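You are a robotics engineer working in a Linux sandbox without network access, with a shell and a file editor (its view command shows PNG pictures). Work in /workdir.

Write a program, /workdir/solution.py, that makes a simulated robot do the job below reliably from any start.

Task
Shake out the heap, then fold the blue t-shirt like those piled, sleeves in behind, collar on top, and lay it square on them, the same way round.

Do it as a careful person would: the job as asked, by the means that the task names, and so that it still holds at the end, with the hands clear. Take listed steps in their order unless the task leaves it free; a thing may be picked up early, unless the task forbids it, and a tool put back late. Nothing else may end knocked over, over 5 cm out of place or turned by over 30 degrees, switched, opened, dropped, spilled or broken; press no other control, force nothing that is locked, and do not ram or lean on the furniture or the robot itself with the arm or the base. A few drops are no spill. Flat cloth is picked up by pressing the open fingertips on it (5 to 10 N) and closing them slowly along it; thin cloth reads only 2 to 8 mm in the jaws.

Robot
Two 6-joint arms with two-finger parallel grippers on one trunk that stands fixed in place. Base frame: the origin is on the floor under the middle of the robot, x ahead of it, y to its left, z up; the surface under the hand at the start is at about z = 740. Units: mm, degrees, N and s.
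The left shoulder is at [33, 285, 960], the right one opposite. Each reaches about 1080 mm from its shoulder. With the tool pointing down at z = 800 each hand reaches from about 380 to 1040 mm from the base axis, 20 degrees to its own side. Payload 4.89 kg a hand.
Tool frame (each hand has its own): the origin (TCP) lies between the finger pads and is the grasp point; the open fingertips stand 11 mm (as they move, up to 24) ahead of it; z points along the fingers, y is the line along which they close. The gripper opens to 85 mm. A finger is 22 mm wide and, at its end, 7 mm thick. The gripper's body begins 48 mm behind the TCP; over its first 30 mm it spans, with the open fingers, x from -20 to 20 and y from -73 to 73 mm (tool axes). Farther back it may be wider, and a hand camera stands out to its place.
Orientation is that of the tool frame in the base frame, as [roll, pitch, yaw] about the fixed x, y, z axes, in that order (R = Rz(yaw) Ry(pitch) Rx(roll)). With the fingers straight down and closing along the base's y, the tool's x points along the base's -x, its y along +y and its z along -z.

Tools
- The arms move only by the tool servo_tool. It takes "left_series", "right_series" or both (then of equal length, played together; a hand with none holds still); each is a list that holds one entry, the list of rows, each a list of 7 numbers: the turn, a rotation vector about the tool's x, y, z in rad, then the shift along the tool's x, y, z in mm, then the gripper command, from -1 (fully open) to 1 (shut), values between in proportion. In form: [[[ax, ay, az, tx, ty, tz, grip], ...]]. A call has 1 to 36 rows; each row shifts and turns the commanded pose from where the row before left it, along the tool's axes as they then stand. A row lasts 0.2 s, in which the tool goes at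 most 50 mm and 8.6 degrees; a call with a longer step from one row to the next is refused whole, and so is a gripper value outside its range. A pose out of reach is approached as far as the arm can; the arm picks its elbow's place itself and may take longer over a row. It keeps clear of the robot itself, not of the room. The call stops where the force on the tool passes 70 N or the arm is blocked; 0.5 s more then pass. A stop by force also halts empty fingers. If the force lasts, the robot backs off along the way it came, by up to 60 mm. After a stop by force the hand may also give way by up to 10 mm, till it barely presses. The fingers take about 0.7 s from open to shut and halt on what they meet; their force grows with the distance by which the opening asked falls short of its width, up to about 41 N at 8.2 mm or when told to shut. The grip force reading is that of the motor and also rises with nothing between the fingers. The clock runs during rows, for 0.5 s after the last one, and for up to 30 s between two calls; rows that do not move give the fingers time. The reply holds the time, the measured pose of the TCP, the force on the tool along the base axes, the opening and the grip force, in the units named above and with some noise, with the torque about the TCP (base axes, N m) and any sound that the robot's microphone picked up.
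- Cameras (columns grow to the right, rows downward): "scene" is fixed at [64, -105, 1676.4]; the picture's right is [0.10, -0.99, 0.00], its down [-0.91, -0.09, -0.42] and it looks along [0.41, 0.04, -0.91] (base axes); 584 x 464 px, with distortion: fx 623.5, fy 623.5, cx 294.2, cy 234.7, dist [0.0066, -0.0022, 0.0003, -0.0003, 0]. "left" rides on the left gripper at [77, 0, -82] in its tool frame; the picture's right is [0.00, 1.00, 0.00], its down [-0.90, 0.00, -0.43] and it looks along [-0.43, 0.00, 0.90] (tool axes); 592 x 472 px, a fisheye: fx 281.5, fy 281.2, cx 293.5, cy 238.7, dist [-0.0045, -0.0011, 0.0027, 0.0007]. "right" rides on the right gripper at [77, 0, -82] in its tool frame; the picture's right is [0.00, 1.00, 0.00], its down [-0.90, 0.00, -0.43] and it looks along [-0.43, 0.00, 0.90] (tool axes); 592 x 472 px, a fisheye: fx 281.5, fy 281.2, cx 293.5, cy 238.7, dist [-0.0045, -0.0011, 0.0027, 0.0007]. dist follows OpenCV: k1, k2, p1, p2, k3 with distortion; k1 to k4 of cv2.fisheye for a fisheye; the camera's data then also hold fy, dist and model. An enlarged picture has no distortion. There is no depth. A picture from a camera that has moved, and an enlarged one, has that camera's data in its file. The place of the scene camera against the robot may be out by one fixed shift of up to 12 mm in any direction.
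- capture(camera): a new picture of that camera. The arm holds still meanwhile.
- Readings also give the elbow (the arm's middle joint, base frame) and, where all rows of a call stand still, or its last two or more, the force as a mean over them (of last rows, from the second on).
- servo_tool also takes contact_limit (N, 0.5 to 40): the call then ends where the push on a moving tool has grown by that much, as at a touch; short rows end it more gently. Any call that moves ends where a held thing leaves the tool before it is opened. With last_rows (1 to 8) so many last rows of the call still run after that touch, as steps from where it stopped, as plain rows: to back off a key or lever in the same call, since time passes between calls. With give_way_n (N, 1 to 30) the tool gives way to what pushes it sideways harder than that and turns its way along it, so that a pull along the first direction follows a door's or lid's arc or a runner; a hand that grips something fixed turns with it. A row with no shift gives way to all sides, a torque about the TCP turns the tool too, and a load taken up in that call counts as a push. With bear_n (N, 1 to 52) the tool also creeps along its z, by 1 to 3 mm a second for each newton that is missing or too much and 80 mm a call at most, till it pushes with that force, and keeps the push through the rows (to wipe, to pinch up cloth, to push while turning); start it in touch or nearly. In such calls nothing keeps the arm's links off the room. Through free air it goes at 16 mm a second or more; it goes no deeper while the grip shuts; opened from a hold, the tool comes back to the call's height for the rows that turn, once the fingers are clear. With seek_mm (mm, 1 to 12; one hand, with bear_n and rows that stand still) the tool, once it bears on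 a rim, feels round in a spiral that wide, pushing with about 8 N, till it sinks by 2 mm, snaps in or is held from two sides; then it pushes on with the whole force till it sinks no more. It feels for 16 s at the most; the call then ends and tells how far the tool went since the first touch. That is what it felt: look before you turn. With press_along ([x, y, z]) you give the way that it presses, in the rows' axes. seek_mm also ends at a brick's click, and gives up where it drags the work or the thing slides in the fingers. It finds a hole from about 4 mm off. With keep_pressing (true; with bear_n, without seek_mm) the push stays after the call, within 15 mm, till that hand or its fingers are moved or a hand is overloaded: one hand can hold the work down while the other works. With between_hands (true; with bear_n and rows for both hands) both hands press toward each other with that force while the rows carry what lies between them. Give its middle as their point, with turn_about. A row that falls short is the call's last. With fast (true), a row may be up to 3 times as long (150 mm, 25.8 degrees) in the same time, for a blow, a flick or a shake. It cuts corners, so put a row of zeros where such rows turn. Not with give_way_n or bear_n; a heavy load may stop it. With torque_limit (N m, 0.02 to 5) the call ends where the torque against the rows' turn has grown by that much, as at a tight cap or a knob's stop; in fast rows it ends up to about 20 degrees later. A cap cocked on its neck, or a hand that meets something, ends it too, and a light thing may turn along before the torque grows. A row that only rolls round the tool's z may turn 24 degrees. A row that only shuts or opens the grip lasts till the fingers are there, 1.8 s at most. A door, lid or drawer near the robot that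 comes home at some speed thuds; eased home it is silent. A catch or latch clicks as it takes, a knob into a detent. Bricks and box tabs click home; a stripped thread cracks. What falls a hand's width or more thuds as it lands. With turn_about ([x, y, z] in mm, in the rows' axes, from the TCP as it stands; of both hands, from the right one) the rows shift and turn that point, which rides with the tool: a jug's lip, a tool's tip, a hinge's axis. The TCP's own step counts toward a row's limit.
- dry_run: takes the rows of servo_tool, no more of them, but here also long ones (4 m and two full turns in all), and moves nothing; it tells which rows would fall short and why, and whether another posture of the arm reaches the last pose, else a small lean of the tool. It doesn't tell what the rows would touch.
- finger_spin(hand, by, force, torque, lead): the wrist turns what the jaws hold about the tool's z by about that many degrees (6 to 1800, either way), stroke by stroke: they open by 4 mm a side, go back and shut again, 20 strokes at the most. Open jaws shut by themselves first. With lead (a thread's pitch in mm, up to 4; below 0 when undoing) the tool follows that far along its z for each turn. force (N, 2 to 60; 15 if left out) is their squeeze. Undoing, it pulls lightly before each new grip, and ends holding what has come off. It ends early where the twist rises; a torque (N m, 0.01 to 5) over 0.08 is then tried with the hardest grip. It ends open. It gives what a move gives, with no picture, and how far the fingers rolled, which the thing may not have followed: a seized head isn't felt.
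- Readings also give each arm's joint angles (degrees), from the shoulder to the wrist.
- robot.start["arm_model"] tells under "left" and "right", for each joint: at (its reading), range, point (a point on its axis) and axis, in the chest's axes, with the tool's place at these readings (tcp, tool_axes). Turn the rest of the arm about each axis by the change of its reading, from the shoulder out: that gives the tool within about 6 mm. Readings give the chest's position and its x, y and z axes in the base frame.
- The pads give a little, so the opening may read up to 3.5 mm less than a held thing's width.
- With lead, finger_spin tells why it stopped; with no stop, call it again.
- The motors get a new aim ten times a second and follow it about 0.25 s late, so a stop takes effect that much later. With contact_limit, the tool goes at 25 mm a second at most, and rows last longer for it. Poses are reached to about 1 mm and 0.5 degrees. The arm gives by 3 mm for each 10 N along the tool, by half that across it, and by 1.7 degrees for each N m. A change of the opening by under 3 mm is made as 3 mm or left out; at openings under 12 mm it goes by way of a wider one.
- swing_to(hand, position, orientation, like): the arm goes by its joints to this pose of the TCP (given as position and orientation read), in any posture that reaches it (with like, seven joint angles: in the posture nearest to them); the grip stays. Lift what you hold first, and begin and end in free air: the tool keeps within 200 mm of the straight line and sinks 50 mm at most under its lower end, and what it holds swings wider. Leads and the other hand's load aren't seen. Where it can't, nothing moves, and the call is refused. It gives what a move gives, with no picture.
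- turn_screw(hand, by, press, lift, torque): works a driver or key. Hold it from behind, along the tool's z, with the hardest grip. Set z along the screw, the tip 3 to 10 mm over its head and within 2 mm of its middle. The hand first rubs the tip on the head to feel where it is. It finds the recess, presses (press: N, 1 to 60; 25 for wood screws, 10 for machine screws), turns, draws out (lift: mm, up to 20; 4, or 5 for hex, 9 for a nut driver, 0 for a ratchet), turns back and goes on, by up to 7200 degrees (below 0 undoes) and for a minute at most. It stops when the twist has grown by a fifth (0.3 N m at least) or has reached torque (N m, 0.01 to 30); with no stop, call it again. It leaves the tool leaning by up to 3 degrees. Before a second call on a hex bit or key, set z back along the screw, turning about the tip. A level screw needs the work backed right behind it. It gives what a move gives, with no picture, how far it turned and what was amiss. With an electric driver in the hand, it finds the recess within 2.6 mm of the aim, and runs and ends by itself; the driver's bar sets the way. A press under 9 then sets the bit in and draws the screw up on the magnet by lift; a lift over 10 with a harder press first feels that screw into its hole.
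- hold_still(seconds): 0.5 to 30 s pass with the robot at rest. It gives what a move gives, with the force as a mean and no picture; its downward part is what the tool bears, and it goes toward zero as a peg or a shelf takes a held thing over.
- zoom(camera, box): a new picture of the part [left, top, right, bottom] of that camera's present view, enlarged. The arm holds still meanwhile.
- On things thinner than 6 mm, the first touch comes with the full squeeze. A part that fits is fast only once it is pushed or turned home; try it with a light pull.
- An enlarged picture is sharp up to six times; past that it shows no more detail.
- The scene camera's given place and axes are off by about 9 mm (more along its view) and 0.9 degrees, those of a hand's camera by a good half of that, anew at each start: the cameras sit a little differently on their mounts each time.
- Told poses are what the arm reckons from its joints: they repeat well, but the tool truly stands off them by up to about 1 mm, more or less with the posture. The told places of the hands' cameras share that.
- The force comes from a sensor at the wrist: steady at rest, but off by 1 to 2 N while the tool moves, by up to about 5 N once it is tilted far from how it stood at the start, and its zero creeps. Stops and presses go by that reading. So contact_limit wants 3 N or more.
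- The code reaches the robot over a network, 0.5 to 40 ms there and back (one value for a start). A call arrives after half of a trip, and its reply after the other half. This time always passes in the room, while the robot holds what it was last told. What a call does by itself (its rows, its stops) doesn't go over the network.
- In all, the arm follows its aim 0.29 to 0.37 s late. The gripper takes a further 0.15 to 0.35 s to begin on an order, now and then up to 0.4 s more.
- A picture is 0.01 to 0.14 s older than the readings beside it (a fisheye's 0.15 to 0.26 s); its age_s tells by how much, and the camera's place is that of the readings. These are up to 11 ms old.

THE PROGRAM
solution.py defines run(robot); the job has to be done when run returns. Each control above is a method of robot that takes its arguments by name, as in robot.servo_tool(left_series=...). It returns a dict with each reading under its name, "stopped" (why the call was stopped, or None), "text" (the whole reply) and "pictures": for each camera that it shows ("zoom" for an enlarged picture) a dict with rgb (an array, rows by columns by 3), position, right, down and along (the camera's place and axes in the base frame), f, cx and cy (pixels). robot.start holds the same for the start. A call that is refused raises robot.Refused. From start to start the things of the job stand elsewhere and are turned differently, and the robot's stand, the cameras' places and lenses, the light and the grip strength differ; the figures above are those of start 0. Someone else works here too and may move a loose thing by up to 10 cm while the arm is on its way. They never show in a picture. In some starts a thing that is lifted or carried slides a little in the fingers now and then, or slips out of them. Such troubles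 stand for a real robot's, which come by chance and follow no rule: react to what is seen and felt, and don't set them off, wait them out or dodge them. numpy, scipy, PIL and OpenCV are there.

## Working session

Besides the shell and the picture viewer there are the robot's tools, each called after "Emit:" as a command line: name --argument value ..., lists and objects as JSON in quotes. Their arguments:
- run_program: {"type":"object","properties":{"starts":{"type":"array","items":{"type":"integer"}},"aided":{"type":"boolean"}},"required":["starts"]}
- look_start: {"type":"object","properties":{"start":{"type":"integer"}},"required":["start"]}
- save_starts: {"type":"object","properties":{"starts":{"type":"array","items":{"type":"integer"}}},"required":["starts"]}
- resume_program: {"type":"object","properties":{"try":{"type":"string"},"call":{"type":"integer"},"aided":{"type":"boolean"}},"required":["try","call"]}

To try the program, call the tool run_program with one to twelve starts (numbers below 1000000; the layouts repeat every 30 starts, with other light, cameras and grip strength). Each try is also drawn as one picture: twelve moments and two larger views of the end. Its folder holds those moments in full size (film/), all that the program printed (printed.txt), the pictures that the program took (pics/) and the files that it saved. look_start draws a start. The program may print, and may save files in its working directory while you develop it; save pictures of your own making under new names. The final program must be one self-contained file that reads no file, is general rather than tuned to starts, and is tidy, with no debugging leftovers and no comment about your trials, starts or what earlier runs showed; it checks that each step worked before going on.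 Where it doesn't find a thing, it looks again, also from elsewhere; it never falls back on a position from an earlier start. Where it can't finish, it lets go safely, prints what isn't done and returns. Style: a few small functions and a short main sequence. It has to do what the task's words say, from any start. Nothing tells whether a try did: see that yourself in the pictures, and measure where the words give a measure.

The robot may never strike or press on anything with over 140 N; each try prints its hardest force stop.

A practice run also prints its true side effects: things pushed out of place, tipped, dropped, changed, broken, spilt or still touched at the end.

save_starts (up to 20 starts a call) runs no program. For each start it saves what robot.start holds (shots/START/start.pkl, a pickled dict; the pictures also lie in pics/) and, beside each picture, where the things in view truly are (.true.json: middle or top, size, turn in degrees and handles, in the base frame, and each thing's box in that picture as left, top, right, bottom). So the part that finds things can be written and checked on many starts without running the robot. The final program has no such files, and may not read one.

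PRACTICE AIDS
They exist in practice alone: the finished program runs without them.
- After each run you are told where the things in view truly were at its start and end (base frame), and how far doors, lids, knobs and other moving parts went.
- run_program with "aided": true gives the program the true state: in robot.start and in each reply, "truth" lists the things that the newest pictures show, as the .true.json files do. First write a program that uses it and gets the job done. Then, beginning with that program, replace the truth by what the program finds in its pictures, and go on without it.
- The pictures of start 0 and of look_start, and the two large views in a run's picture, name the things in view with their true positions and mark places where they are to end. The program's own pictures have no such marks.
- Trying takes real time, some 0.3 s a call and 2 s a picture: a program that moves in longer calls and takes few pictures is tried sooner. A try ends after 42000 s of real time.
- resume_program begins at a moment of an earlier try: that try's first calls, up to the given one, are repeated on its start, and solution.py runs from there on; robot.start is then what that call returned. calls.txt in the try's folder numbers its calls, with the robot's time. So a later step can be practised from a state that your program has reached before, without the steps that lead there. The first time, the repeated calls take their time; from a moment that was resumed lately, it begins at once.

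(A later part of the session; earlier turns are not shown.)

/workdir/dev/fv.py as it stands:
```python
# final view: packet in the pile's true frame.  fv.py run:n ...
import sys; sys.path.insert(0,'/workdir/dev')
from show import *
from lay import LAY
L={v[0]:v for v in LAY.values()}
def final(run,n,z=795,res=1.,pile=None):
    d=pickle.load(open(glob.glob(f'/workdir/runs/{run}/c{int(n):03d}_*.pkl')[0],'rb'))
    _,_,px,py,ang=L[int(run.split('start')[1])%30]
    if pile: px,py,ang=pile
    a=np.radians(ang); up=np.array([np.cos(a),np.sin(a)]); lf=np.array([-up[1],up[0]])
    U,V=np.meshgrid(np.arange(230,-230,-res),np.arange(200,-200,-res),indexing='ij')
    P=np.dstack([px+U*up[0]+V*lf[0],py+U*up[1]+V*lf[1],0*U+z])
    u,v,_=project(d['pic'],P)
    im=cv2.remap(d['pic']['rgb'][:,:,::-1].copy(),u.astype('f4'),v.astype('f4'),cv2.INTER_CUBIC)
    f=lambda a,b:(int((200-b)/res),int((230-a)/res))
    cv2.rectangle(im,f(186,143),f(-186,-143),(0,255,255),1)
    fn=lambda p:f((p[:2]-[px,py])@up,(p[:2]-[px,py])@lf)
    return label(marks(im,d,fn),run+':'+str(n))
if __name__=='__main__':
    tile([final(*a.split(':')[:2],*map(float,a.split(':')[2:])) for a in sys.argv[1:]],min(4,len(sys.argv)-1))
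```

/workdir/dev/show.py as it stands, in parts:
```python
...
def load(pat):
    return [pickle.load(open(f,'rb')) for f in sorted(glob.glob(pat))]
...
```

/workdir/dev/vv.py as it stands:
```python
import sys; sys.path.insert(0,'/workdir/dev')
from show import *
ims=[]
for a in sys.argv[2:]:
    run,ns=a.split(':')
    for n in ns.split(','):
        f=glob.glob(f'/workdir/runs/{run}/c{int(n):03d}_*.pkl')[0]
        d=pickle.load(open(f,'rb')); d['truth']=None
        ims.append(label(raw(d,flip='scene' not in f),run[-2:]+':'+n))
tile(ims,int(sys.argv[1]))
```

View /workdir/out/m.png

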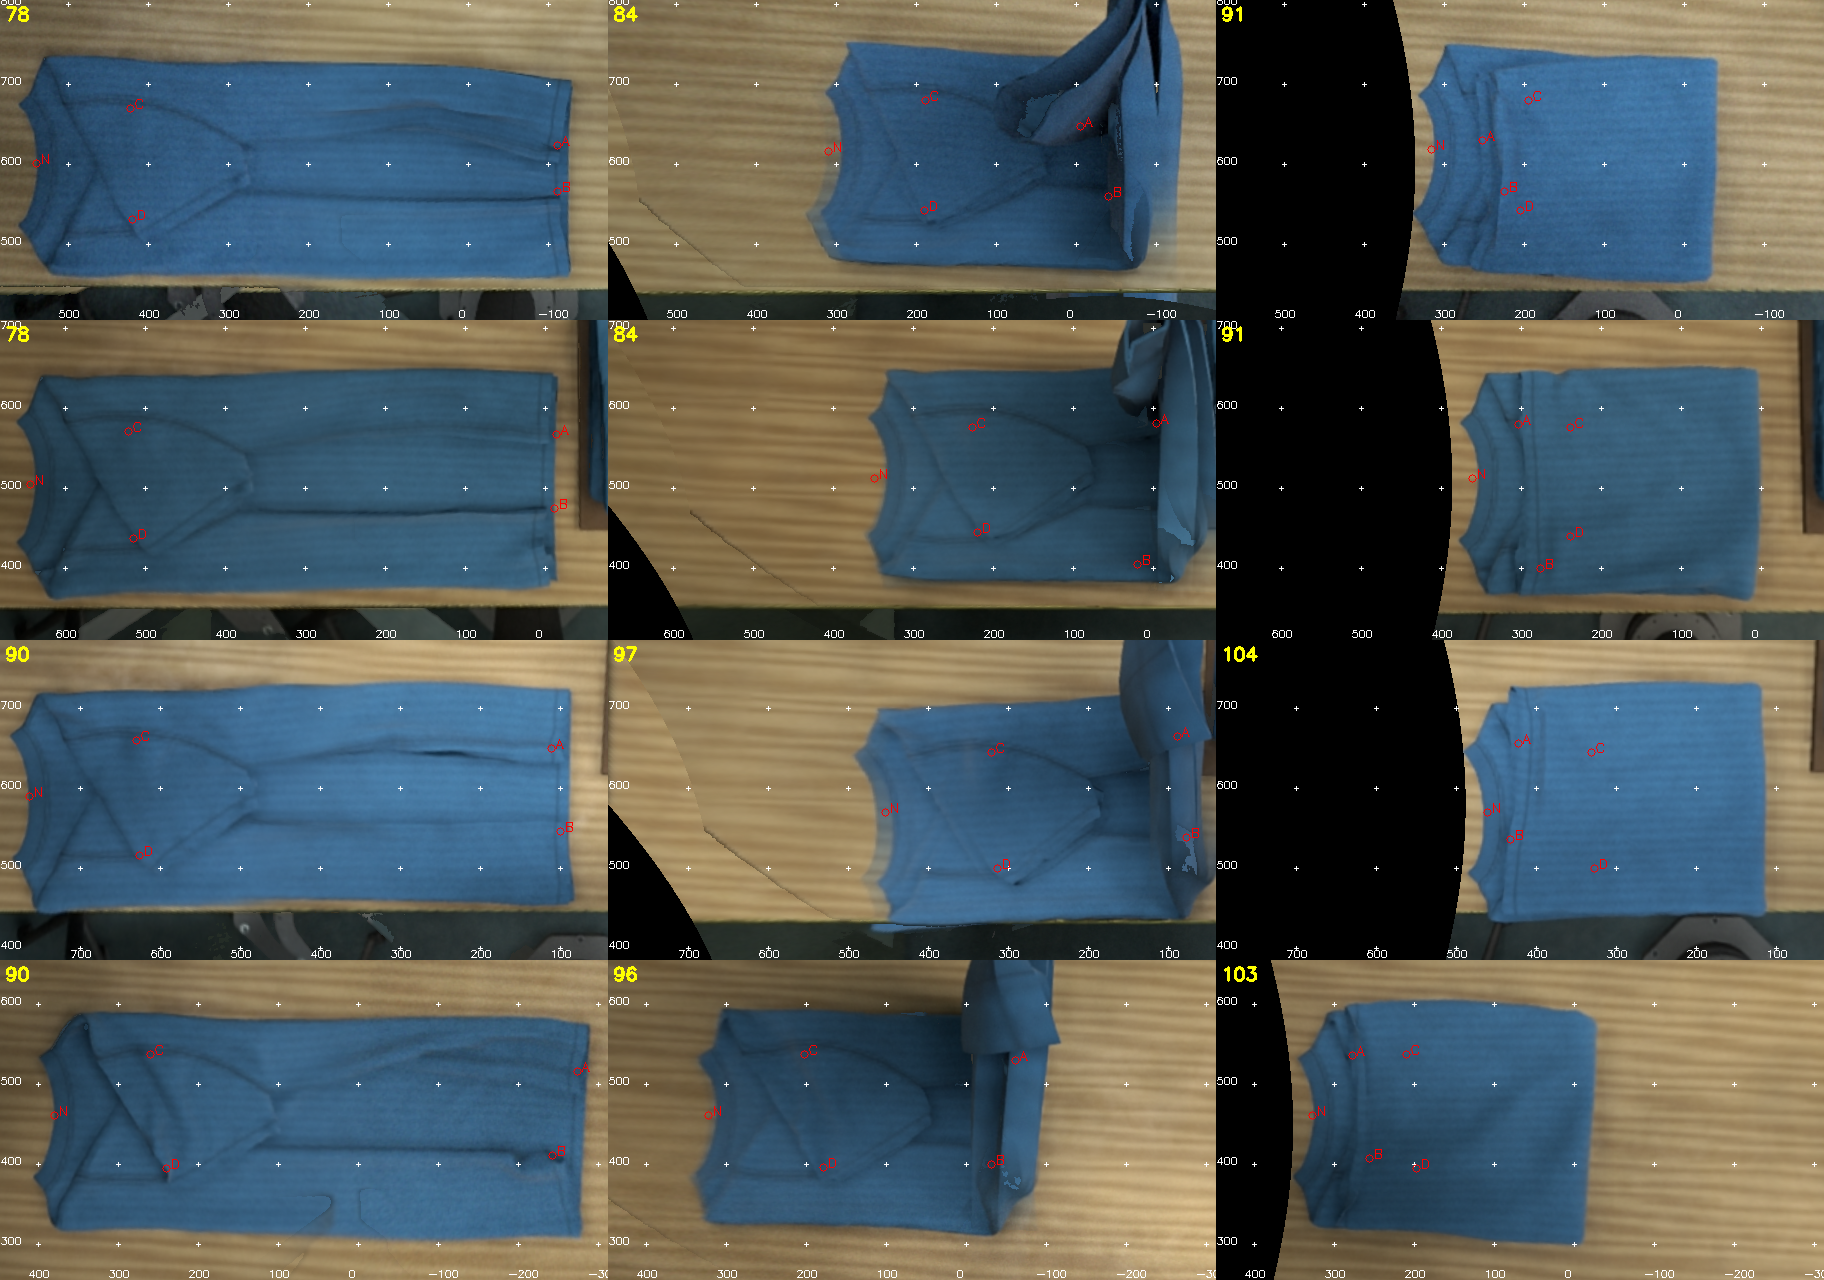

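```bash
cd /workdir; for d in runs/021* runs/022* runs/023* runs/024* runs/026* runs/027* runs/028*; do echo "== $d"; grep -h 'pins\|^strip.*len 3\|topped\|slope' $d/log.txt | cut -c1-200; done; cat dev/r4.py; cat dev/mkr.sh
```

```text
== runs/021_start31
strip [605.8 335.2] 90.86 len 348.86 w [273.4 283.8] bulge 3.64 skew 0.34 letters 0
pile [ 789.4 -360.4] 16.79 357.98 282.37 pins {'left': array([722. , 301.4]), 'right': array([490.6, 297.9])} hem 17.72 bite 45.0
topped over 21468.0 print 804 3 [-6.   0.2] [-115.6  127.2]
== runs/021_start33
strip [455.2 348.6] 90.66 len 361.46 w [274.5 285.8] bulge 1.89 skew 1.88 letters 0
pile [ 618.3 -336.3] -13.74 346.21 272.16 pins {'left': array([571.9, 308. ]), 'right': array([339.4, 305.3])} hem 42.93 bite 57.93
topped over 4716.0 print 745 0 [-6.   0.2] 0
== runs/021_start34
strip [644.5 380.3] 91.66 len 354.41 w [288.1 280.4] bulge 2.6 skew 1.16 letters 0
pile [ 749.5 -199.7] 8.96 351.73 276.55 pins {'left': array([768.5, 348.4]), 'right': array([522.6, 341.2])} hem 28.81 bite 45.0
topped over 10220.0 print 770 0 [-5.9  0.3] 0
== runs/021_start42
strip [531.3 326.3] 90.18 len 350.27 w [270.9 289.8] bulge 2.84 skew 0.71 letters 0
pile [ 716.  -312.3] -5.95 358.04 281.45 pins {'left': array([645.8, 291.1]), 'right': array([417. , 290.4])} hem 20.53 bite 45.0
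topped over 4548.0 print 795 1 [-6.6  0.2] [-137.9   50.3]
== runs/021_start49
strip [459.5 351.7] 90.27 len 351.57 w [280.7 295. ] bulge 4.41 skew 1.03 letters 0
pile [ 651.4 -353.1] -9.79 353.97 278.77 pins {'left': array([579. , 316.7]), 'right': array([340.3, 315.6])} hem 23.14 bite 45.0
topped over 7424.0 print 777 0 [-6.1 -0.3] 0
#127 rows 25 t=226.4 (+1.4) real 60 |l [ 523 -166  931] F[-0.3 -0.1 -0.4] w0.0 stopped in row 4 (left hand): the held thing left the tool; the commanded pose is now the measured one
TROUBLE stopped in row 4 (left hand): the held thing left the tool; the commanded pose is now the measured one
== runs/021_start56
strip [451.9 365.6] 93.32 len 350.75 w [285.2 291.2] bulge 5.74 skew 2.38 letters 0
pile [ 429.  -517.9] -3.6 353.56 278.15 pins {'left': array([575.3, 337.2]), 'right': array([332.6, 323.1])} hem 21.5 bite 45.0
topped over 11360.0 print 772 0 [-5.5  0.1] 0
== runs/022_start42
strip [526.3 324.9] 90.81 len 344.8 w [277.7 288.8] bulge 2.74 skew 1.1 letters 0
pile [ 716.3 -311.7] -6.05 357.78 281.67 pins {'left': array([651.3,  -3.2]), 'right': array([410.6,  -6.6])}
topped over 1936.0 print 797 729 [-6.5 -0.5] [-10.2  -3. ]
topped False
== runs/023_start42
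strip [530.6 326.3] 90.2 len 350.72 w [269.7 290.6] bulge 4.33 skew 2.1 letters 0
pile [ 716.  -312.1] -5.91 358.11 281.64 pins {'left': array([641.6, 292.5]), 'right': array([419.9, 291.7])} hem 30.43 bite 56.43
topped over 0.0 print 799 731 [-6.6 -0. ] [-14.8  -5. ]
slope -0.01
topped True
== runs/024_start42
strip [529.2 325.3] 90.56 len 350.5 w [270.9 290.2] bulge 3.64 skew 0.12 letters 0
pile [ 716.8 -311.9] -5.95 358.07 281.07 pins {'left': array([641. , 292.4]), 'right': array([418.1, 290.2])} hem 30.01 bite 56.01
topped over 836.0 print 795 734 [-6.8 -0.3] [21.3  5.4]
topped False
== runs/026_start42
strip [528.3 323. ] 90.81 len 357.84 w [268.4 290.2] bulge 2.74 skew 0.26 letters 0
pile [ 715.9 -311.7] -5.9 356.77 280.95 pins {'left': array([639. , 283.2]), 'right': array([418.7, 280.1])} hem 44.67 bite 70.67
topped over 0.0 print 794 731 [-6.3 -0.3] [-7.6  0.6]
slope -0.02
topped True
== runs/027_start42
strip [522.5 323.2] 92.75 len 375.94 w [267.4 279. ] bulge 10.43 skew 2.73 letters 0
pile [ 716.8 -311.7] -5.98 358.0 281.37 pins {'left': array([635.2, 263.7]), 'right': array([416. , 253.1])} hem 80.87 bite 84
topped over 5596.0 print 798 719 [-6.7 -0.3] [17.1  2.5]
topped False
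== runs/028_start42
strip [522.9 325.1] 92.82 len 376.71 w [267.3 280.7] bulge 10.41 skew 4.33 letters 0
pile [ 716.6 -312. ] -5.87 357.72 281.11 pins {'left': array([635.3, 271.1]), 'right': array([416.3, 260.4])} hem 82.43 bite 80
topped over 600.0 print 795 725 [-6.7 -0.3] [ -0.9 -15.3]
topped False


def run(robot):
    arms, bench, packet = resumed(robot, 383)
    try:
        lay_on_pile(arms, bench, packet)
    except Trouble as why:
        note("TROUBLE", why); snap(arms, "trouble", ("scene", "left", "right")); return
    views(arms, bench)
cd /workdir/dev; cat p1_arms.py p2_see.py p3_shirt.py p4_do.py p5_main.py debug.py r0.py $1 > ../solution.py
```

```bash
cd /workdir; for r in 023 026 027 028; do echo "== $r"; grep -v 'stretch' runs/${r}_start42/log.txt | sed -n '/pins/,$p' | cut -c1-150; done | grep -v '^press'; grep -n 'inner\|bite' runs/028_start42/solution.py | tail -8; grep -n 'inner\|bite' runs/027_start42/solution.py | tail -6
```

```text
== 023
pile [ 716.  -312.1] -5.91 358.11 281.64 pins {'left': array([641.6, 292.5]), 'right': array([419.9, 291.7])} hem 30.43 bite 56.43
#6 rows 4 t=172.6 (+2.6) real 5 |l [ 681  330 1015] F[ 0.1 -0.2  0.2] w30.0 
#7 rows 12 t=176.4 (+3.8) real 31 |l [643 293 784] F[-0.1  0.  -0.1] w56.0 |r [421 292 783] F[-0.2  0.9  0.1] w57.2 
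#8 rows 3 t=177.7 (+1.3) real 45 |l [643 296 764] F[-1.4 -0.6  6.6] w56.8 |r [419 294 764] F[0.9 0.7 6. ] w57.6 
#9 rows 11 t=181.1 (+3.4) real 212 |l [644 272 769] F[-1.1  3.6 10.4] w7.2 |r [418 272 770] F[2.5 4.1 9.2] w7.6 
snap pinched
#10 cap left
#11 cap right [[574, 278, 769], [481, 270, 765], [613, 192, 749], [455, 186, 752]] [533.0, 287.0, 754.0] 0.24
#12 rows 3 t=182.3 (+1.2) real 77 |l [644 172 918] F[-1.3 -0.3 -0.6] w6.0 |r [418 171 918] F[ 1.8  0.7 -1.4] w7.2 
snap lifting
#13 cap scene
#14 cap left
#15 cap right [[574, 175, 917], [481, 170, 906], [614, 160, 807], [453, 152, 805]] [533.0, 187.0, 908.0] 0.17
#16 rows 12 t=185.6 (+3.3) real 328 |l [ 549 -180 1138] F[-0.1 -1.4 -0.5] w6.0 |r [ 526 -406 1140] F[-0.3  1.9 -1.2] w7.2 
snap over pile
#17 cap scene
#18 cap left
#19 cap right [[535, -249, 1134], [534, -343, 1125], [527, -215, 1009], [534, -368, 1009]] [524.0, -289.0, 1129.0] 0.06
#20 rows 14 t=189.0 (+3.4) real 534 |l [ 826 -203  830] F[-1.5 -2.1  1.8] w6.0 |r [ 812 -435  831] F[-1.6  1.8  0.5] w7.2 
snap landed
#21 cap scene
#22 cap left
#23 cap right [[814, -274, 830], [819, -371, 818], [739, -238, 800], [723, -384, 796]] [807.0, -317.0, 821.0] 0.22
#24 rows 1 t=190.5 (+1.5) real 84 |l [ 827 -203  829] F[ 0.4 -0.6  0.6] w30.0 |r [ 812 -435  830] F[-0.2  1.5 -0.6] w30.4 
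snap opened
#25 cap left
#26 cap right [[825, -280, 822], [826, -367, 811], [738, -238, 800], [722, -384, 798]] [810.0, -314.0, 822.0] 0.23
#27 rows 2 t=191.8 (+1.3) real 63 |l [ 854 -207  829] F[-1.1 -0.5  1.6] w30.0 |r [ 842 -438  823] F[-0.5  1.1  0.5] w30.4 
snap swept 30
#28 cap left
#29 cap right [[869, -287, 802], [841, -368, 798], [741, -239, 801], [723, -384, 797]] [858.0, -321.0, 810.0] 0.25
#30 rows 2 t=193.7 (+1.9) real 105 |l [ 885 -209  826] F[ 0.1 -1.6  0. ] w30.0 |r [ 878 -444  822] F[ 0.   0.9 -0.8] w30.4 
snap swept 65
#31 cap left
#32 cap right [[869, -288, 797], [844, -368, 800], [742, -239, 801], [726, -386, 796]] [867.0, -322.0, 798.0] 0.25
#33 rows 1 t=194.5 (+0.8) real 39 |l [ 872 -208  912] F[ 1.7 -1.3 -0.6] w30.0 |r [ 862 -441  917] F[ 0.8  1.  -1.8] w30.4 
snap risen
#34 cap scene
#35 cap left
#36 cap right [[869, -288, 797], [843, -368, 798], [741, -239, 801], [725, -385, 797]] [867.0, -322.0, 797.0] 0.25
#37 rows 22 t=199.6 (+5.1) real 35 |l [ 695  457 1104] F[-0.2 -0.1 -0.1] w85.2 |r [ 716 -388 1126] F[-0.4  1.1 -0.8] w85.2 
snap end
#38 cap scene
#39 cap right [[869, -288, 797], [843, -368, 798], [741, -239, 801], [725, -385, 797]] [867.0, -322.0, 797.0] 0.25
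topped over 0.0 print 799 731 [-6.6 -0. ] [-14.8  -5. ]
slope -0.01
topped True
#40 rows 10 t=202.3 (+2.7) real 10 |r [ 716 -234 1125] F[0.3 0.8 0. ] w85.2 
snap turned
#41 cap right [[869, -288, 797], [843, -368, 798], [741, -239, 801], [725, -385, 797]] [867.0, -322.0, 797.0] 0.25
#42 rows 4 t=204.6 (+2.3) real 8 |r [ 805 -510  934] F[-0.2  0.8 -1.2] w85.2 
snap turned
#43 cap right [[869, -288, 797], [843, -368, 798], [741, -239, 801], [725, -385, 797]] [867.0, -322.0, 797.0] 0.25
== 026
pile [ 715.9 -311.7] -5.9 356.77 280.95 pins {'left': array([639. , 283.2]), 'right': array([418.7, 280.1])} hem 44.67 bite 70.67
#6 rows 4 t=170.0 (+1.8) real 6 |l [ 679  324 1012] F[-0.4 -0.3  0.3] w30.0 
#7 rows 12 t=173.0 (+3.0) real 25 |l [640 284 784] F[-0.7  0.   0. ] w70.0 |r [418 280 783] F[-0.1  0.5  0.1] w70.8 
#8 rows 3 t=174.2 (+1.2) real 54 |l [641 285 760] F[-1.6  0.2  6.6] w70.8 |r [418 282 760] F[0.5 0.9 4.5] w71.6 
#9 rows 13 t=178.0 (+3.8) real 231 |l [640 254 771] F[-2.   2.6 12.3] w8.4 |r [417 251 771] F[-0.6  3.  10.8] w8.8 
snap pinched
#10 cap left
#11 cap right [[570, 253, 771], [483, 254, 760], [614, 192, 748], [456, 185, 753]] [532.0, 269.0, 752.0] 0.24
#12 rows 14 t=181.6 (+3.6) real 305 |l [ 474 -174 1131] F[-0.5 -1.2 -0.9] w8.0 |r [ 451 -401 1127] F[-0.8  2.1 -1.2] w7.6 
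#13 rows 12 t=184.7 (+3.1) real 416 |l [ 728 -197  855] F[-0.1 -1.4 -0.2] w8.0 |r [ 709 -425  857] F[-1.   1.1 -0.5] w7.6 
snap draped
#14 cap scene
#15 cap left
#16 cap right [[727, -268, 856], [715, -356, 842], [647, -226, 803], [643, -371, 798]] [702.0, -306.0, 843.0] 0.2
#17 rows 5 t=186.5 (+1.8) real 124 |l [ 818 -205  831] F[-2.  -1.6  1.5] w8.0 |r [ 804 -433  832] F[-2.6  2.3  1.8] w8.0 
snap landed
#18 cap scene
#19 cap left
#20 cap right [[815, -277, 839], [814, -368, 819], [741, -236, 800], [727, -381, 797]] [795.0, -316.0, 818.0] 0.23
#21 rows 4 t=189.1 (+2.6) real 127 |l [ 866 -207  829] F[-0.1 -1.4  0.9] w30.0 |r [ 857 -440  822] F[-1.4  0.3 -0.1] w30.0 
snap swept
#22 cap left
#23 cap right [[859, -292, 796], [838, -366, 796], [743, -236, 800], [728, -382, 796]] [862.0, -321.0, 817.0] 0.26
#24 rows 23 t=194.3 (+5.2) real 70 |l [ 694  455 1104] F[0.1 0.5 0.2] w85.2 |r [ 715 -389 1124] F[-0.3  0.8 -1. ] w85.2 
snap end
#25 cap scene
#26 cap right [[859, -292, 796], [837, -366, 796], [743, -236, 801], [727, -381, 797]] [875.0, -323.0, 794.0] 0.27
topped over 0.0 print 794 731 [-6.3 -0.3] [-7.6  0.6]
slope -0.02
topped True
#27 rows 10 t=197.1 (+2.8) real 7 |r [ 716 -235 1124] F[-0.3  0.1 -0.8] w85.2 
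snap turned
#28 cap right [[859, -292, 796], [837, -366, 796], [743, -236, 801], [727, -381, 797]] [875.0, -323.0, 794.0] 0.27
#29 rows 4 t=199.3 (+2.2) real 5 |r [ 805 -510  933] F[ 0.2  0.7 -0.2] w85.2 
snap turned
#30 cap right [[859, -292, 796], [837, -366, 796], [743, -236, 801], [727, -381, 797]] [875.0, -323.0, 794.0] 0.27
== 027
pile [ 716.8 -311.7] -5.98 358.0 281.37 pins {'left': array([635.2, 263.7]), 'right': array([416. , 253.1])} hem 80.87 bite 84
#6 rows 4 t=170.0 (+1.7) real 4 |l [ 675  303 1013] F[-0.4 -0.4  0.1] w30.0 
#7 rows 12 t=173.0 (+3.0) real 9 |l [638 265 784] F[-0.3  0.1  0.1] w84.4 |r [416 254 784] F[ 0.1  0.7 -0.1] w84.4 
#8 rows 3 t=174.9 (+1.9) real 72 |l [636 266 756] F[0.1 0.1 2.6] w84.0 |r [415 255 756] F[1.2 0.5 5. ] w84.8 
#9 rows 3 t=177.4 (+2.5) real 122 |l [637 265 758] F[-0.8 -1.9 18.7] w77.2 |r [415 255 756] F[1.2 0.7 9.8] w84.8 
#10 rows 3 t=179.2 (+1.8) real 89 |l [637 266 755] F[ 0.  -1.8 18.6] w84.8 |r [415 255 755] F[ 0.4  2.  12.4] w85.6 
#11 rows 3 t=181.0 (+1.8) real 56 |l [636 265 756] F[ 0.1 -0.2 12.1] w84.0 |r [415 255 755] F[ 1.6  2.1 13.2] w85.6 
#12 rows 16 t=185.4 (+4.4) real 271 |l [637 228 772] F[-0.1  1.5  6.5] w10.4 |r [417 216 770] F[2.6 4.  9.4] w9.2 
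snap pinched
#13 cap left
#14 cap right [[570, 225, 760], [486, 217, 754], [611, 188, 744], [456, 176, 750]] [529.0, 249.0, 748.0] 0.22
#15 rows 14 t=189.1 (+3.7) real 183 |l [ 466 -174 1122] F[-0.2 -1.1 -1.1] w9.6 |r [ 444 -396 1121] F[-1.   1.4 -1.4] w8.4 
#16 rows 12 t=192.1 (+3.0) real 155 |l [ 712 -200  858] F[-0.9 -0.7  0.4] w9.6 |r [ 689 -425  858] F[-1.6  1.6 -0.2] w8.4 
#17 rows 5 t=193.8 (+1.7) real 101 |l [ 800 -206  830] F[-2.3 -1.7  1.4] w9.6 |r [ 782 -431  832] F[-1.4  2.   1.9] w8.4 
snap landed
#18 cap left
#19 cap right [[798, -275, 825], [796, -360, 807], [760, -233, 799], [741, -387, 796]] [767.0, -312.0, 816.0] 0.21
#20 rows 5 t=196.0 (+2.2) real 129 |l [ 866 -209  830] F[-0.5 -1.5  0.2] w30.4 |r [ 855 -439  822] F[0.2 0.5 0.1] w30.4 
snap swept
#21 cap left
#22 cap right [[830, -287, 796], [807, -359, 795], [793, -235, 801], [754, -387, 797]] [829.0, -324.0, 812.0] 0.24
#23 rows 23 t=201.3 (+5.3) real 89 |l [ 689  454 1105] F[-0.3 -0.2  0.1] w85.2 |r [ 716 -387 1124] F[-0.4  0.7  0.6] w85.2 
snap end
#24 cap scene
#25 cap right [[830, -287, 796], [807, -359, 795], [791, -235, 802], [754, -387, 797]] [844.0, -329.0, 808.0] 0.25
topped over 5596.0 print 798 719 [-6.7 -0.3] [17.1  2.5]
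topped False
#26 rows 10 t=204.2 (+2.9) real 7 |r [ 717 -235 1124] F[ 0.1  0.7 -0.9] w85.2 
snap turned
#27 cap right [[830, -287, 796], [807, -359, 795], [791, -235, 802], [754, -387, 797]] [844.0, -329.0, 808.0] 0.25
#28 rows 4 t=205.6 (+1.4) real 4 |r [ 806 -512  935] F[0.  0.9 0.7] w85.2 
snap turned
#29 cap right [[830, -287, 796], [807, -359, 795], [791, -235, 802], [754, -387, 797]] [844.0, -329.0, 808.0] 0.25
== 028
pile [ 716.6 -312. ] -5.87 357.72 281.11 pins {'left': array([635.3, 271.1]), 'right': array([416.3, 260.4])} hem 82.43 bite 80
#6 rows 4 t=169.9 (+1.8) real 3 |l [ 674  312 1013] F[-0.7 -0.3  0.3] w30.0 
#7 rows 12 t=172.9 (+3.0) real 20 |l [638 272 784] F[-0.3 -0.3  0.8] w80.8 |r [419 263 786] F[ 0.   1.1 -0.2] w80.4 
#8 rows 3 t=174.8 (+1.9) real 79 |l [637 273 756] F[-2.5  0.1 11.4] w83.2 |r [415 263 758] F[1.4 1.5 4.4] w80.8 
#9 rows 15 t=179.0 (+4.2) real 245 |l [638 237 772] F[-1.5  3.3  8.9] w8.0 |r [417 226 771] F[ 2.   4.1 11.1] w9.6 
snap pinched
#10 cap left
#11 cap right [[570, 229, 755], [485, 223, 752], [612, 187, 747], [456, 180, 751]] [536.0, 250.0, 748.0] 0.23
#12 rows 14 t=182.6 (+3.6) real 194 |l [ 473 -176 1128] F[ 0.2 -1.  -0.5] w6.8 |r [ 447 -399 1126] F[-0.4  1.6 -1. ] w8.8 
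#13 rows 18 t=186.8 (+4.2) real 222 |l [ 809 -204  832] F[-0.8 -1.8  2. ] w6.4 |r [ 794 -431  835] F[-1.2  2.1  1.5] w8.8 
snap landed
#14 cap left
#15 cap right [[827, -280, 811], [805, -367, 802], [750, -238, 800], [753, -389, 798]] [784.0, -310.0, 818.0] 0.23
#16 rows 4 t=188.7 (+1.9) real 91 |l [ 850 -208  834] F[ 0.1 -0.9  0.4] w30.4 |r [ 839 -437  827] F[-0.3  0.9  0.3] w29.6 
snap swept
#17 cap left
#18 cap right [[825, -282, 796], [810, -365, 796], [750, -238, 802], [753, -389, 800]] [849.0, -336.0, 805.0] 0.26
#19 rows 6 t=190.5 (+1.8) real 62 |l [ 859 -208  903] F[ 0.4 -0.7  0.1] w30.4 |r [ 848 -438  909] F[-0.1  1.  -0.8] w29.6 
snap risen
#20 cap left
#21 cap right [[824, -282, 795], [810, -365, 795], [749, -238, 803], [753, -389, 801]] [855.0, -335.0, 789.0] 0.27
#22 rows 4 t=192.9 (+2.4) real 65 |l [ 790 -200  831] F[ 0.   0.1 -0.2] w14.4 |r [ 769 -430  834] F[-0.3  0.4 -0.7] w13.6 
#23 rows 3 t=194.1 (+1.2) real 61 |l [ 789 -200  821] F[ 0.5 -0.6  1.6] w14.4 |r [ 769 -430  820] F[-1.9  0.7  5.7] w13.6 
#24 rows 3 t=195.3 (+1.2) real 60 |l [ 789 -200  820] F[ 0.1 -1.3  5.1] w14.4 |r [ 769 -430  819] F[-1.4  1.4 10.7] w14.0 
snap pressed
#25 cap left
#26 cap right [[824, -281, 795], [810, -365, 795], [749, -238, 800], [753, -389, 796]] [856.0, -335.0, 789.0] 0.27
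#27 rows 10 t=198.0 (+2.7) real 137 |l [ 821 -190  806] F[-1.8 -1.3  5.1] w83.6 |r [ 801 -433  806] F[-5.   1.1  7.9] w83.6 
snap stroked
#28 cap left
#29 cap right [[825, -281, 795], [810, -365, 795], [749, -238, 800], [754, -389, 797]] [861.0, -330.0, 789.0] 0.27
#30 rows 24 t=204.3 (+6.3) real 58 |l [ 692  455 1102] F[-0.3  0.  -0.1] w85.2 |r [ 715 -390 1118] F[ 0.1  1.2 -1.3] w85.2 
snap end
#31 cap scene
#32 cap right [[825, -281, 795], [810, -365, 795], [749, -238, 802], [754, -389, 799]] [861.0, -330.0, 789.0] 0.27
topped over 600.0 print 795 725 [-6.7 -0.3] [ -0.9 -15.3]
topped False
#33 rows 10 t=207.0 (+2.7) real 6 |r [ 716 -234 1125] F[ 0.   0.7 -0.7] w85.2 
snap turned
#34 cap right [[825, -281, 795], [810, -365, 795], [749, -238, 802], [754, -389, 799]] [861.0, -330.0, 789.0] 0.27
#35 rows 4 t=209.2 (+2.2) real 9 |r [ 807 -511  932] F[-0.2  1.1 -1. ] w85.2 
snap turned
#36 cap right [[825, -281, 795], [810, -365, 795], [749, -238, 802], [754, -389, 799]] [861.0, -330.0, 789.0] 0.27
680:        aims = {h: p + closing(p, bite) + [0, 0, touch_height(p, 0), 0, 0, 0] for h, p in over(0).items()}
681:        pressed = {h: p - closing(p, bite) for h, p in press(arms, aims, force).items()}
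683:                  for opening in (*np.linspace(bite, 13, int(bite / 6)), 0.0)], {})
887:    inner, side = max(hem + 17, 60), packet.widths[0] / 2 - 24
888:    bite = min(inner - 6, 80)
889:    points = {h: packet.place(-SIDE[h] * side, inner - bite / 2) for h in HANDS}
890:    note("pile", pile.centre, pile.angle, pile.length, pile.width, "pins", points, "hem", hem, "bite", bite)  #DBG
892:    pinch(arms, {h: (p, bearing(packet.up) - 90) for h, p in points.items()}, TABLE + 7, bite, -packet.up, 7.0)
683:                  for opening in (*np.linspace(bite, 13, int(bite / 6)), 0.0)], {})
887:    inner, side = max(hem + 26, 60), packet.widths[0] / 2 - 24
888:    bite = min(inner - 6, 84)
889:    points = {h: packet.place(-SIDE[h] * side, inner - bite / 2) for h in HANDS}
890:    note("pile", pile.centre, pile.angle, pile.length, pile.width, "pins", points, "hem", hem, "bite", bite)  #DBG
892:    pinch(arms, {h: (p, bearing(packet.up) - 90) for h, p in points.items()}, TABLE + 7, bite, -packet.up, 7.0)
```

```bash
cd /workdir; python dev/fv.py 023_start42:39:797 026_start42:26:797 028_start42:32:797 030_start61:90:781 030_start69:90:781 030_start74:103:781 030_start86:102:781 030_start84:14:781
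```

```text
(no output)
```

View /workdir/out/m.png

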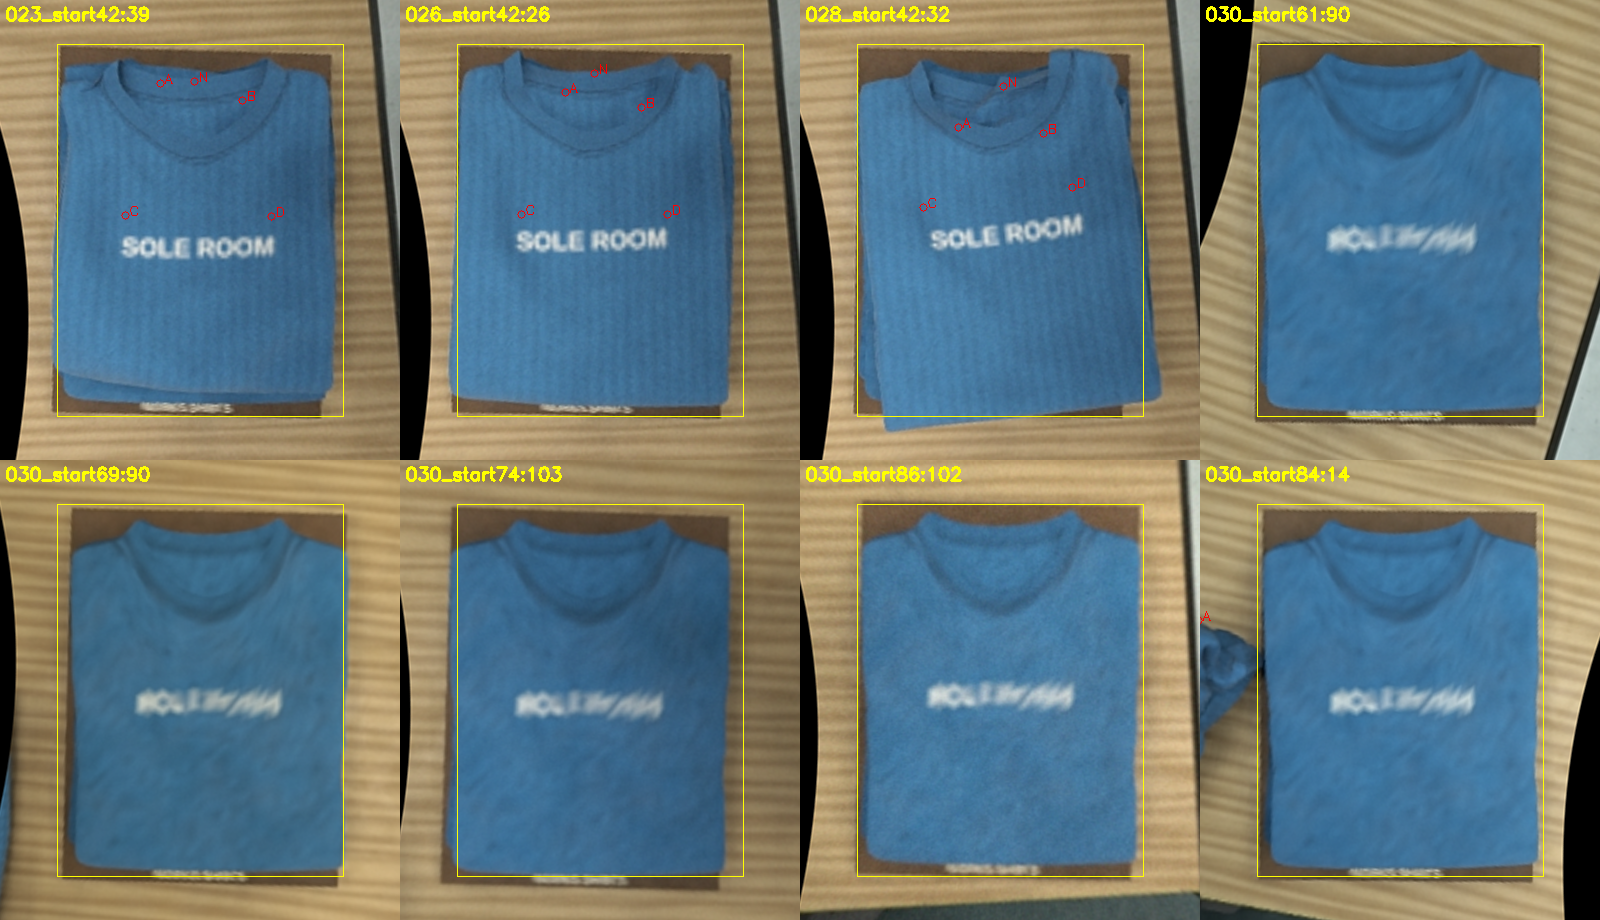

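```bash
cd /workdir; python dev/vv.py 4 027_start42:18,19,21,22,27,29 028_start42:17,18,20,21,34,36
```

```text
(no output)
```

View /workdir/out/m.png

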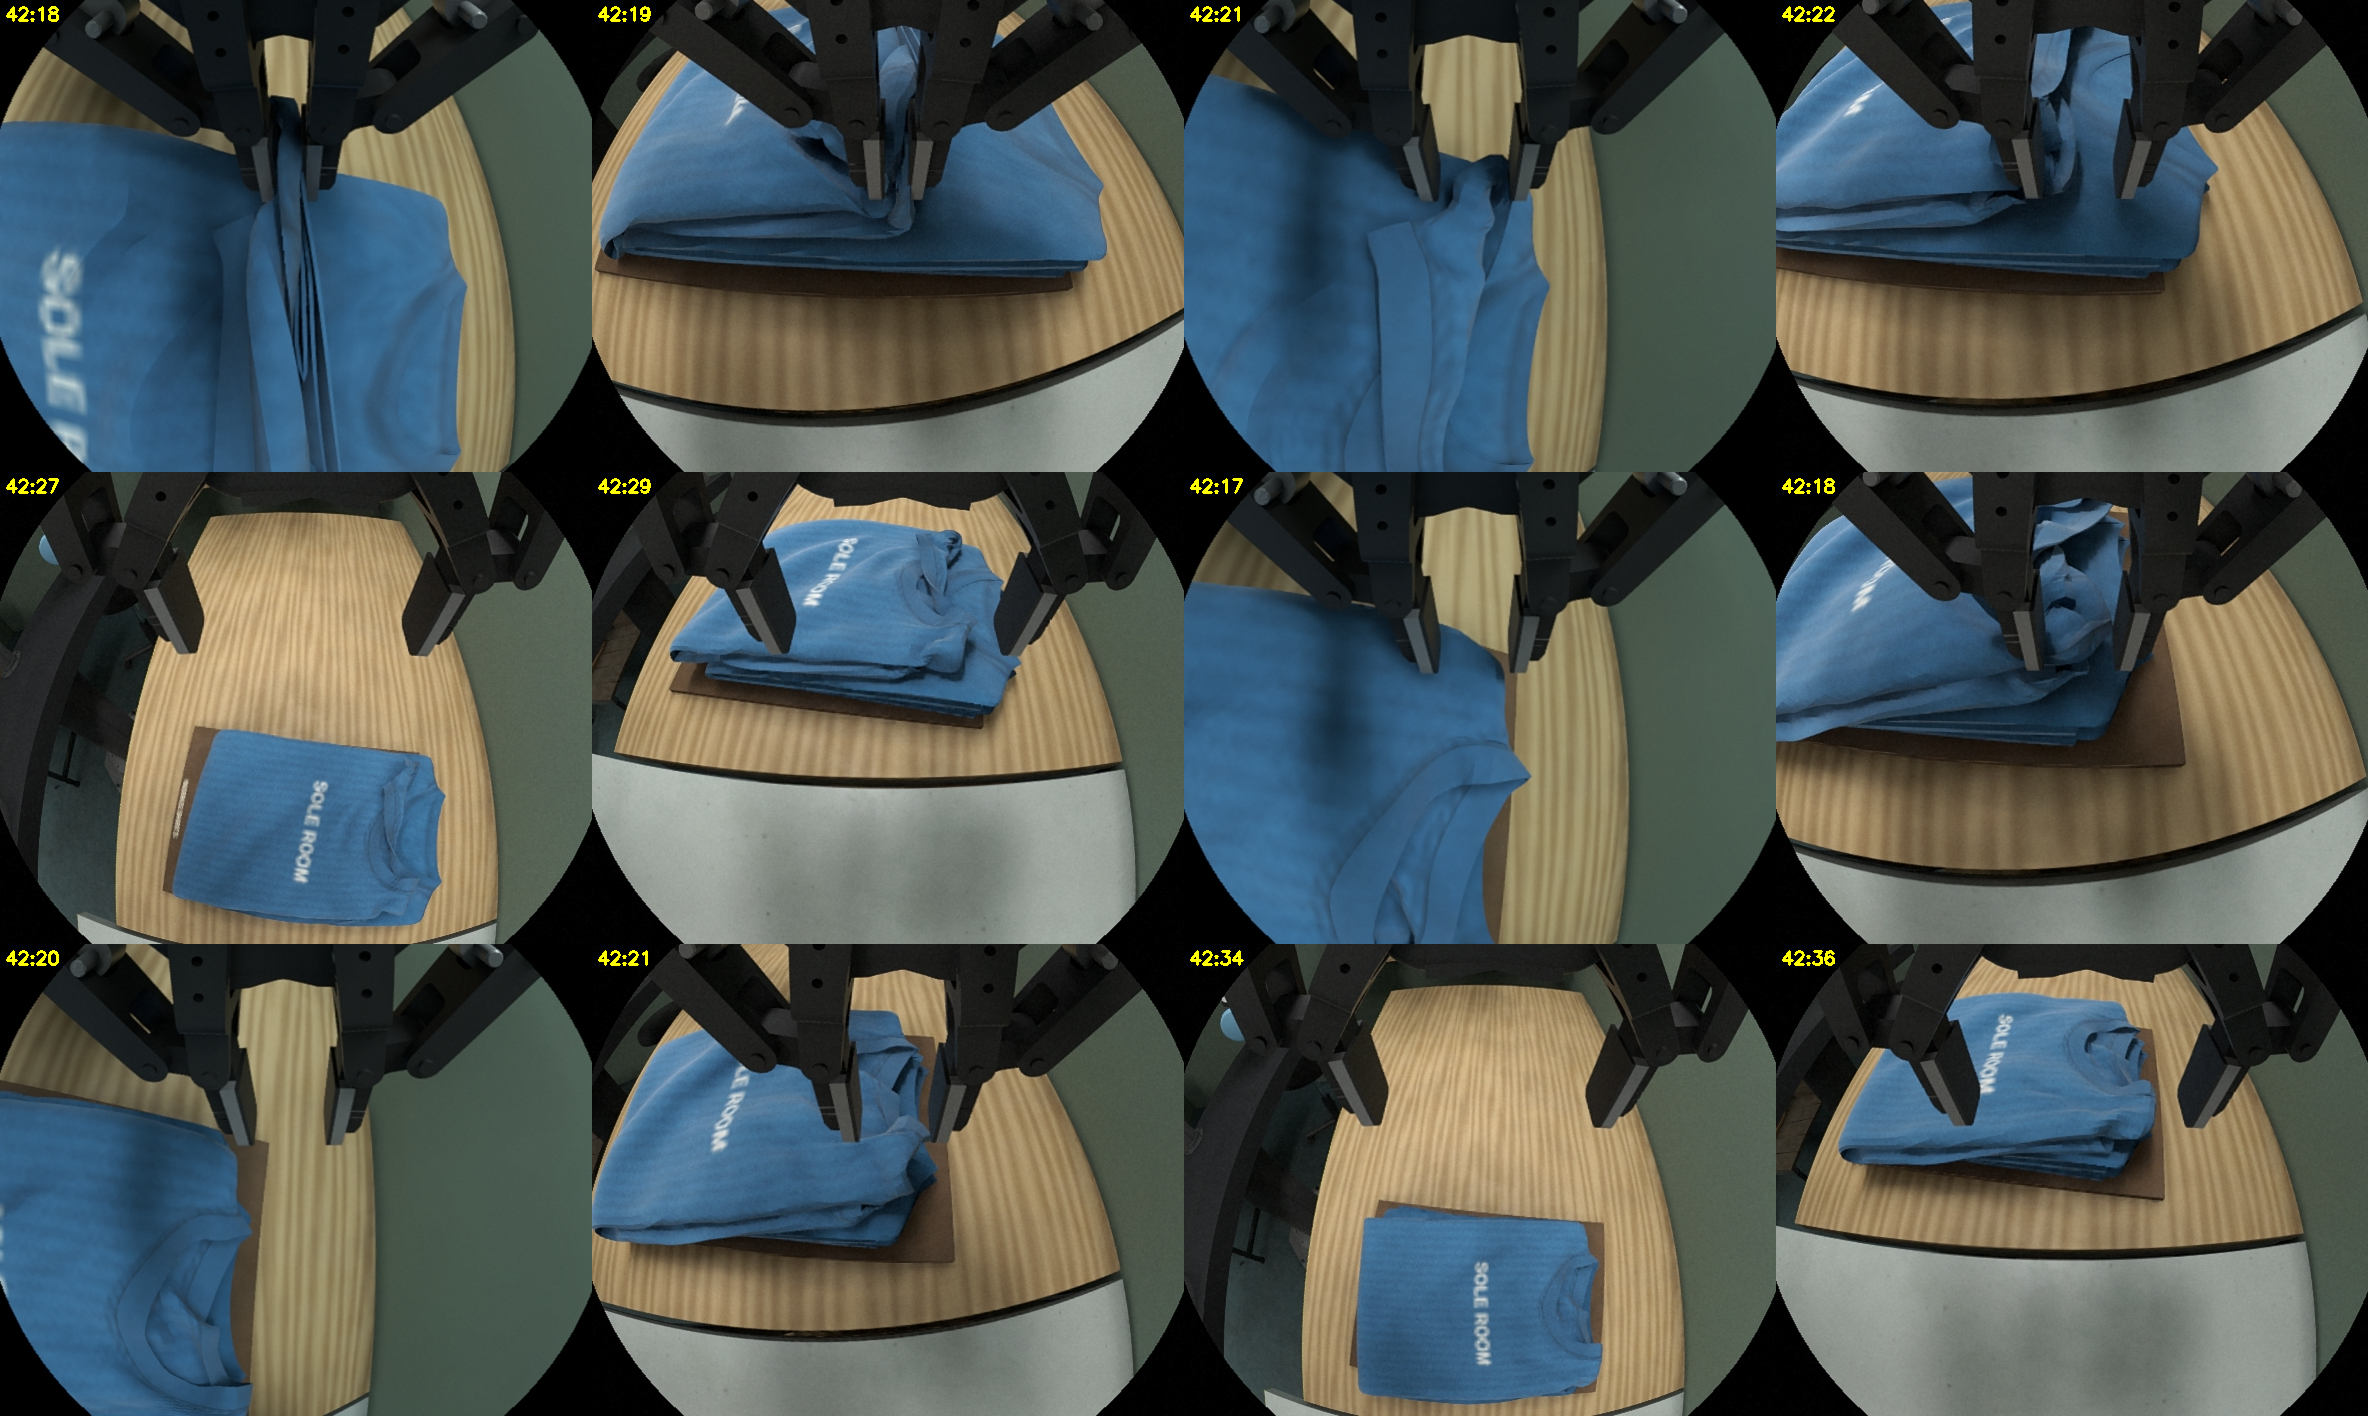

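```bash
cd /workdir; python - <<'E'
import pickle
s=pickle.load(open('shots/0/start.pkl','rb'))
print([j['range'] for j in s['arm_model']['left']['joints']] if 'joints' in s['arm_model']['left'] else s['arm_model']['left'])
E
for n in 54 55 56 57; do grep -A9 "^#$n\$" runs/030_start84/texts.txt | grep 'left_\(pos\|ori\|force\|torq\|joint\|grasp\)' | tr '\n' ' '; echo; done; for n in 44 45 46 47 53 54 55; do grep -A9 "^#$n\$" runs/030_start88/texts.txt | grep 'left_\(pos\|ori\|force\|torq\|joint\|grasp\)'| tr '\n' ' '; echo; done; sed -n '/^#47$/,/^#49$/p' runs/030_start88/texts.txt | tail -8 | cut -c1-600
```

```text
{'at': [11.13, 1.72, 0.0, 94.49, 96.2, 89.97, 11.18], 'range': [[-170.0, 170.0], [-95.0, 112.0], [0.0, 0.0], [2.0, 164.0], [-66.0, 273.0], [-170.0, 170.0], [-175.0, 175.0]], 'point': [[60.0, 420.0, 0.0], [33.4, 284.6, 0.0], [33.4, 284.6, 0.0], [71.1, 410.7, 424.8], [453.5, 335.5, 382.5], [429.0, 210.9, 382.5], [527.1, 191.5, 282.5]], 'axis': [[0.0, 0.0, -1.0], [0.193, 0.9812, 0.0], [0.0, 0.0, 0.0], [0.193, 0.9812, 0.0], [-0.193, -0.9812, 0.0], [0.9812, -0.193, -0.0001], [0.0002, 0.0006, 1.0]], 'slides': [False, False, False, False, False, False, False], 'tcp': [527.1, 191.4, 140.4], 'tool_axes': [[-1.0, -0.0009, 0.0002], [-0.0009, 1.0, -0.0006], [-0.0002, -0.0006, -1.0]]}
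left_position: [465.6, 354.9, 780.1] left_orientation: [-179.7, 0.1, 120.0] left_force: [0.2, 0.3, 0.5] left_torque: [-0.06, 0.03, 0.01] left_grasp_force: 0.1 left_joint angles: [-10.1, 14.9, 0.0, 137.8, 152.4, 89.8, -70.1] 
left_position: [466.2, 355.9, 762.6] left_orientation: [179.7, 0.0, 119.9] left_force: [-0.4, -0.8, 6.2] left_torque: [0.04, -0.05, 0.0] left_grasp_force: 1.2 left_joint angles: [-10.0, 18.2, 0.0, 138.5, 156.9, 90.1, -70.0] 
left_position: [466.2, 356.0, 762.4] left_orientation: [179.7, 0.1, 119.9] left_force: [0.2, -1.8, 11.4] left_torque: [-0.04, -0.02, 0.0] left_grasp_force: 2.8 left_joint angles: [-10.1, 18.2, 0.0, 138.5, 157.0, 90.0, -70.1] 
left_position: [480.5, 364.0, 765.5] left_orientation: [-179.6, 0.0, 119.5] left_force: [-8.7, -1.2, 42.8] left_torque: [-0.08, 0.08, -0.04] left_grasp_force: 4.5 left_joint angles: [-10.9, 18.8, 0.0, 135.9, 154.3, 89.9, -71.4] 
left_position: [377.5, 239.0, 780.3] left_orientation: [-179.8, -5.0, 135.2] left_force: [-1.0, 0.1, 0.3] left_torque: [-0.02, -0.14, 0.0] left_grasp_force: 0.1 left_joint angles: [10.1, 11.2, 0.0, 141.5, 148.5, 92.7, -34.6] 
left_position: [379.7, 239.9, 764.2] left_orientation: [179.9, -5.8, 135.1] left_force: [-0.9, -1.5, 8.1] left_torque: [-0.03, -0.07, -0.02] left_grasp_force: 0.8 left_joint angles: [10.3, 14.6, 0.0, 141.3, 151.2, 93.3, -34.4] 
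left_position: [379.9, 240.1, 763.9] left_orientation: [-179.8, -5.7, 135.1] left_force: [0.0, -1.2, 15.5] left_torque: [-0.03, -0.14, -0.01] left_grasp_force: 2.7 left_joint angles: [10.1, 14.7, 0.0, 141.3, 151.2, 93.1, -34.7] 
left_position: [389.3, 251.2, 767.5] left_orientation: [-179.9, -6.2, 135.3] left_force: [-1.6, -0.4, 6.9] left_torque: [0.08, -0.17, -0.03] left_grasp_force: 7.5 left_joint angles: [8.4, 14.4, 0.0, 140.5, 149.9, 93.6, -36.2] 
left_position: [386.4, 231.9, 780.6] left_orientation: [-179.7, -3.0, 134.5] left_force: [-0.5, -0.3, 1.1] left_torque: [0.02, -0.08, 0.0] left_grasp_force: 0.1 left_joint angles: [10.2, 11.9, 0.0, 141.1, 150.3, 91.5, -35.3] 
left_position: [386.3, 232.8, 763.5] left_orientation: [179.9, -2.5, 134.4] left_force: [-2.4, 0.6, 10.8] left_torque: [-0.05, -0.1, -0.01] left_grasp_force: 1.1 left_joint angles: [10.0, 15.1, 0.0, 142.1, 155.3, 91.5, -35.5] 
left_position: [398.8, 243.4, 766.8] left_orientation: [179.9, -3.2, 134.3] left_force: [-4.3, 0.3, 21.9] left_torque: [-0.05, -0.13, -0.01] left_grasp_force: 41.0 left_joint angles: [8.3, 15.2, 0.0, 140.6, 153.3, 92.0, -37.4] 
right_elbow: [377.9, -357.1, 1235.1]
left joints allow a turn about the tool's z of: [130.0, -210.0]
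right joints allow a turn about the tool's z of: [300.0, -50.0]
chest position: [-0.2, -0.1, 960.0]
chest axes: [[1.0, -0.0001, 0.0002], [0.0001, 1.0, 0.0], [-0.0002, 0.0, 1.0]]
stops so far: 1, the hardest at 70 N
stopped in row 10 (left hand): the force on the tool passed its limit at 70 N (the readings are from after the stop); the commanded pose is now the measured one
#49
```

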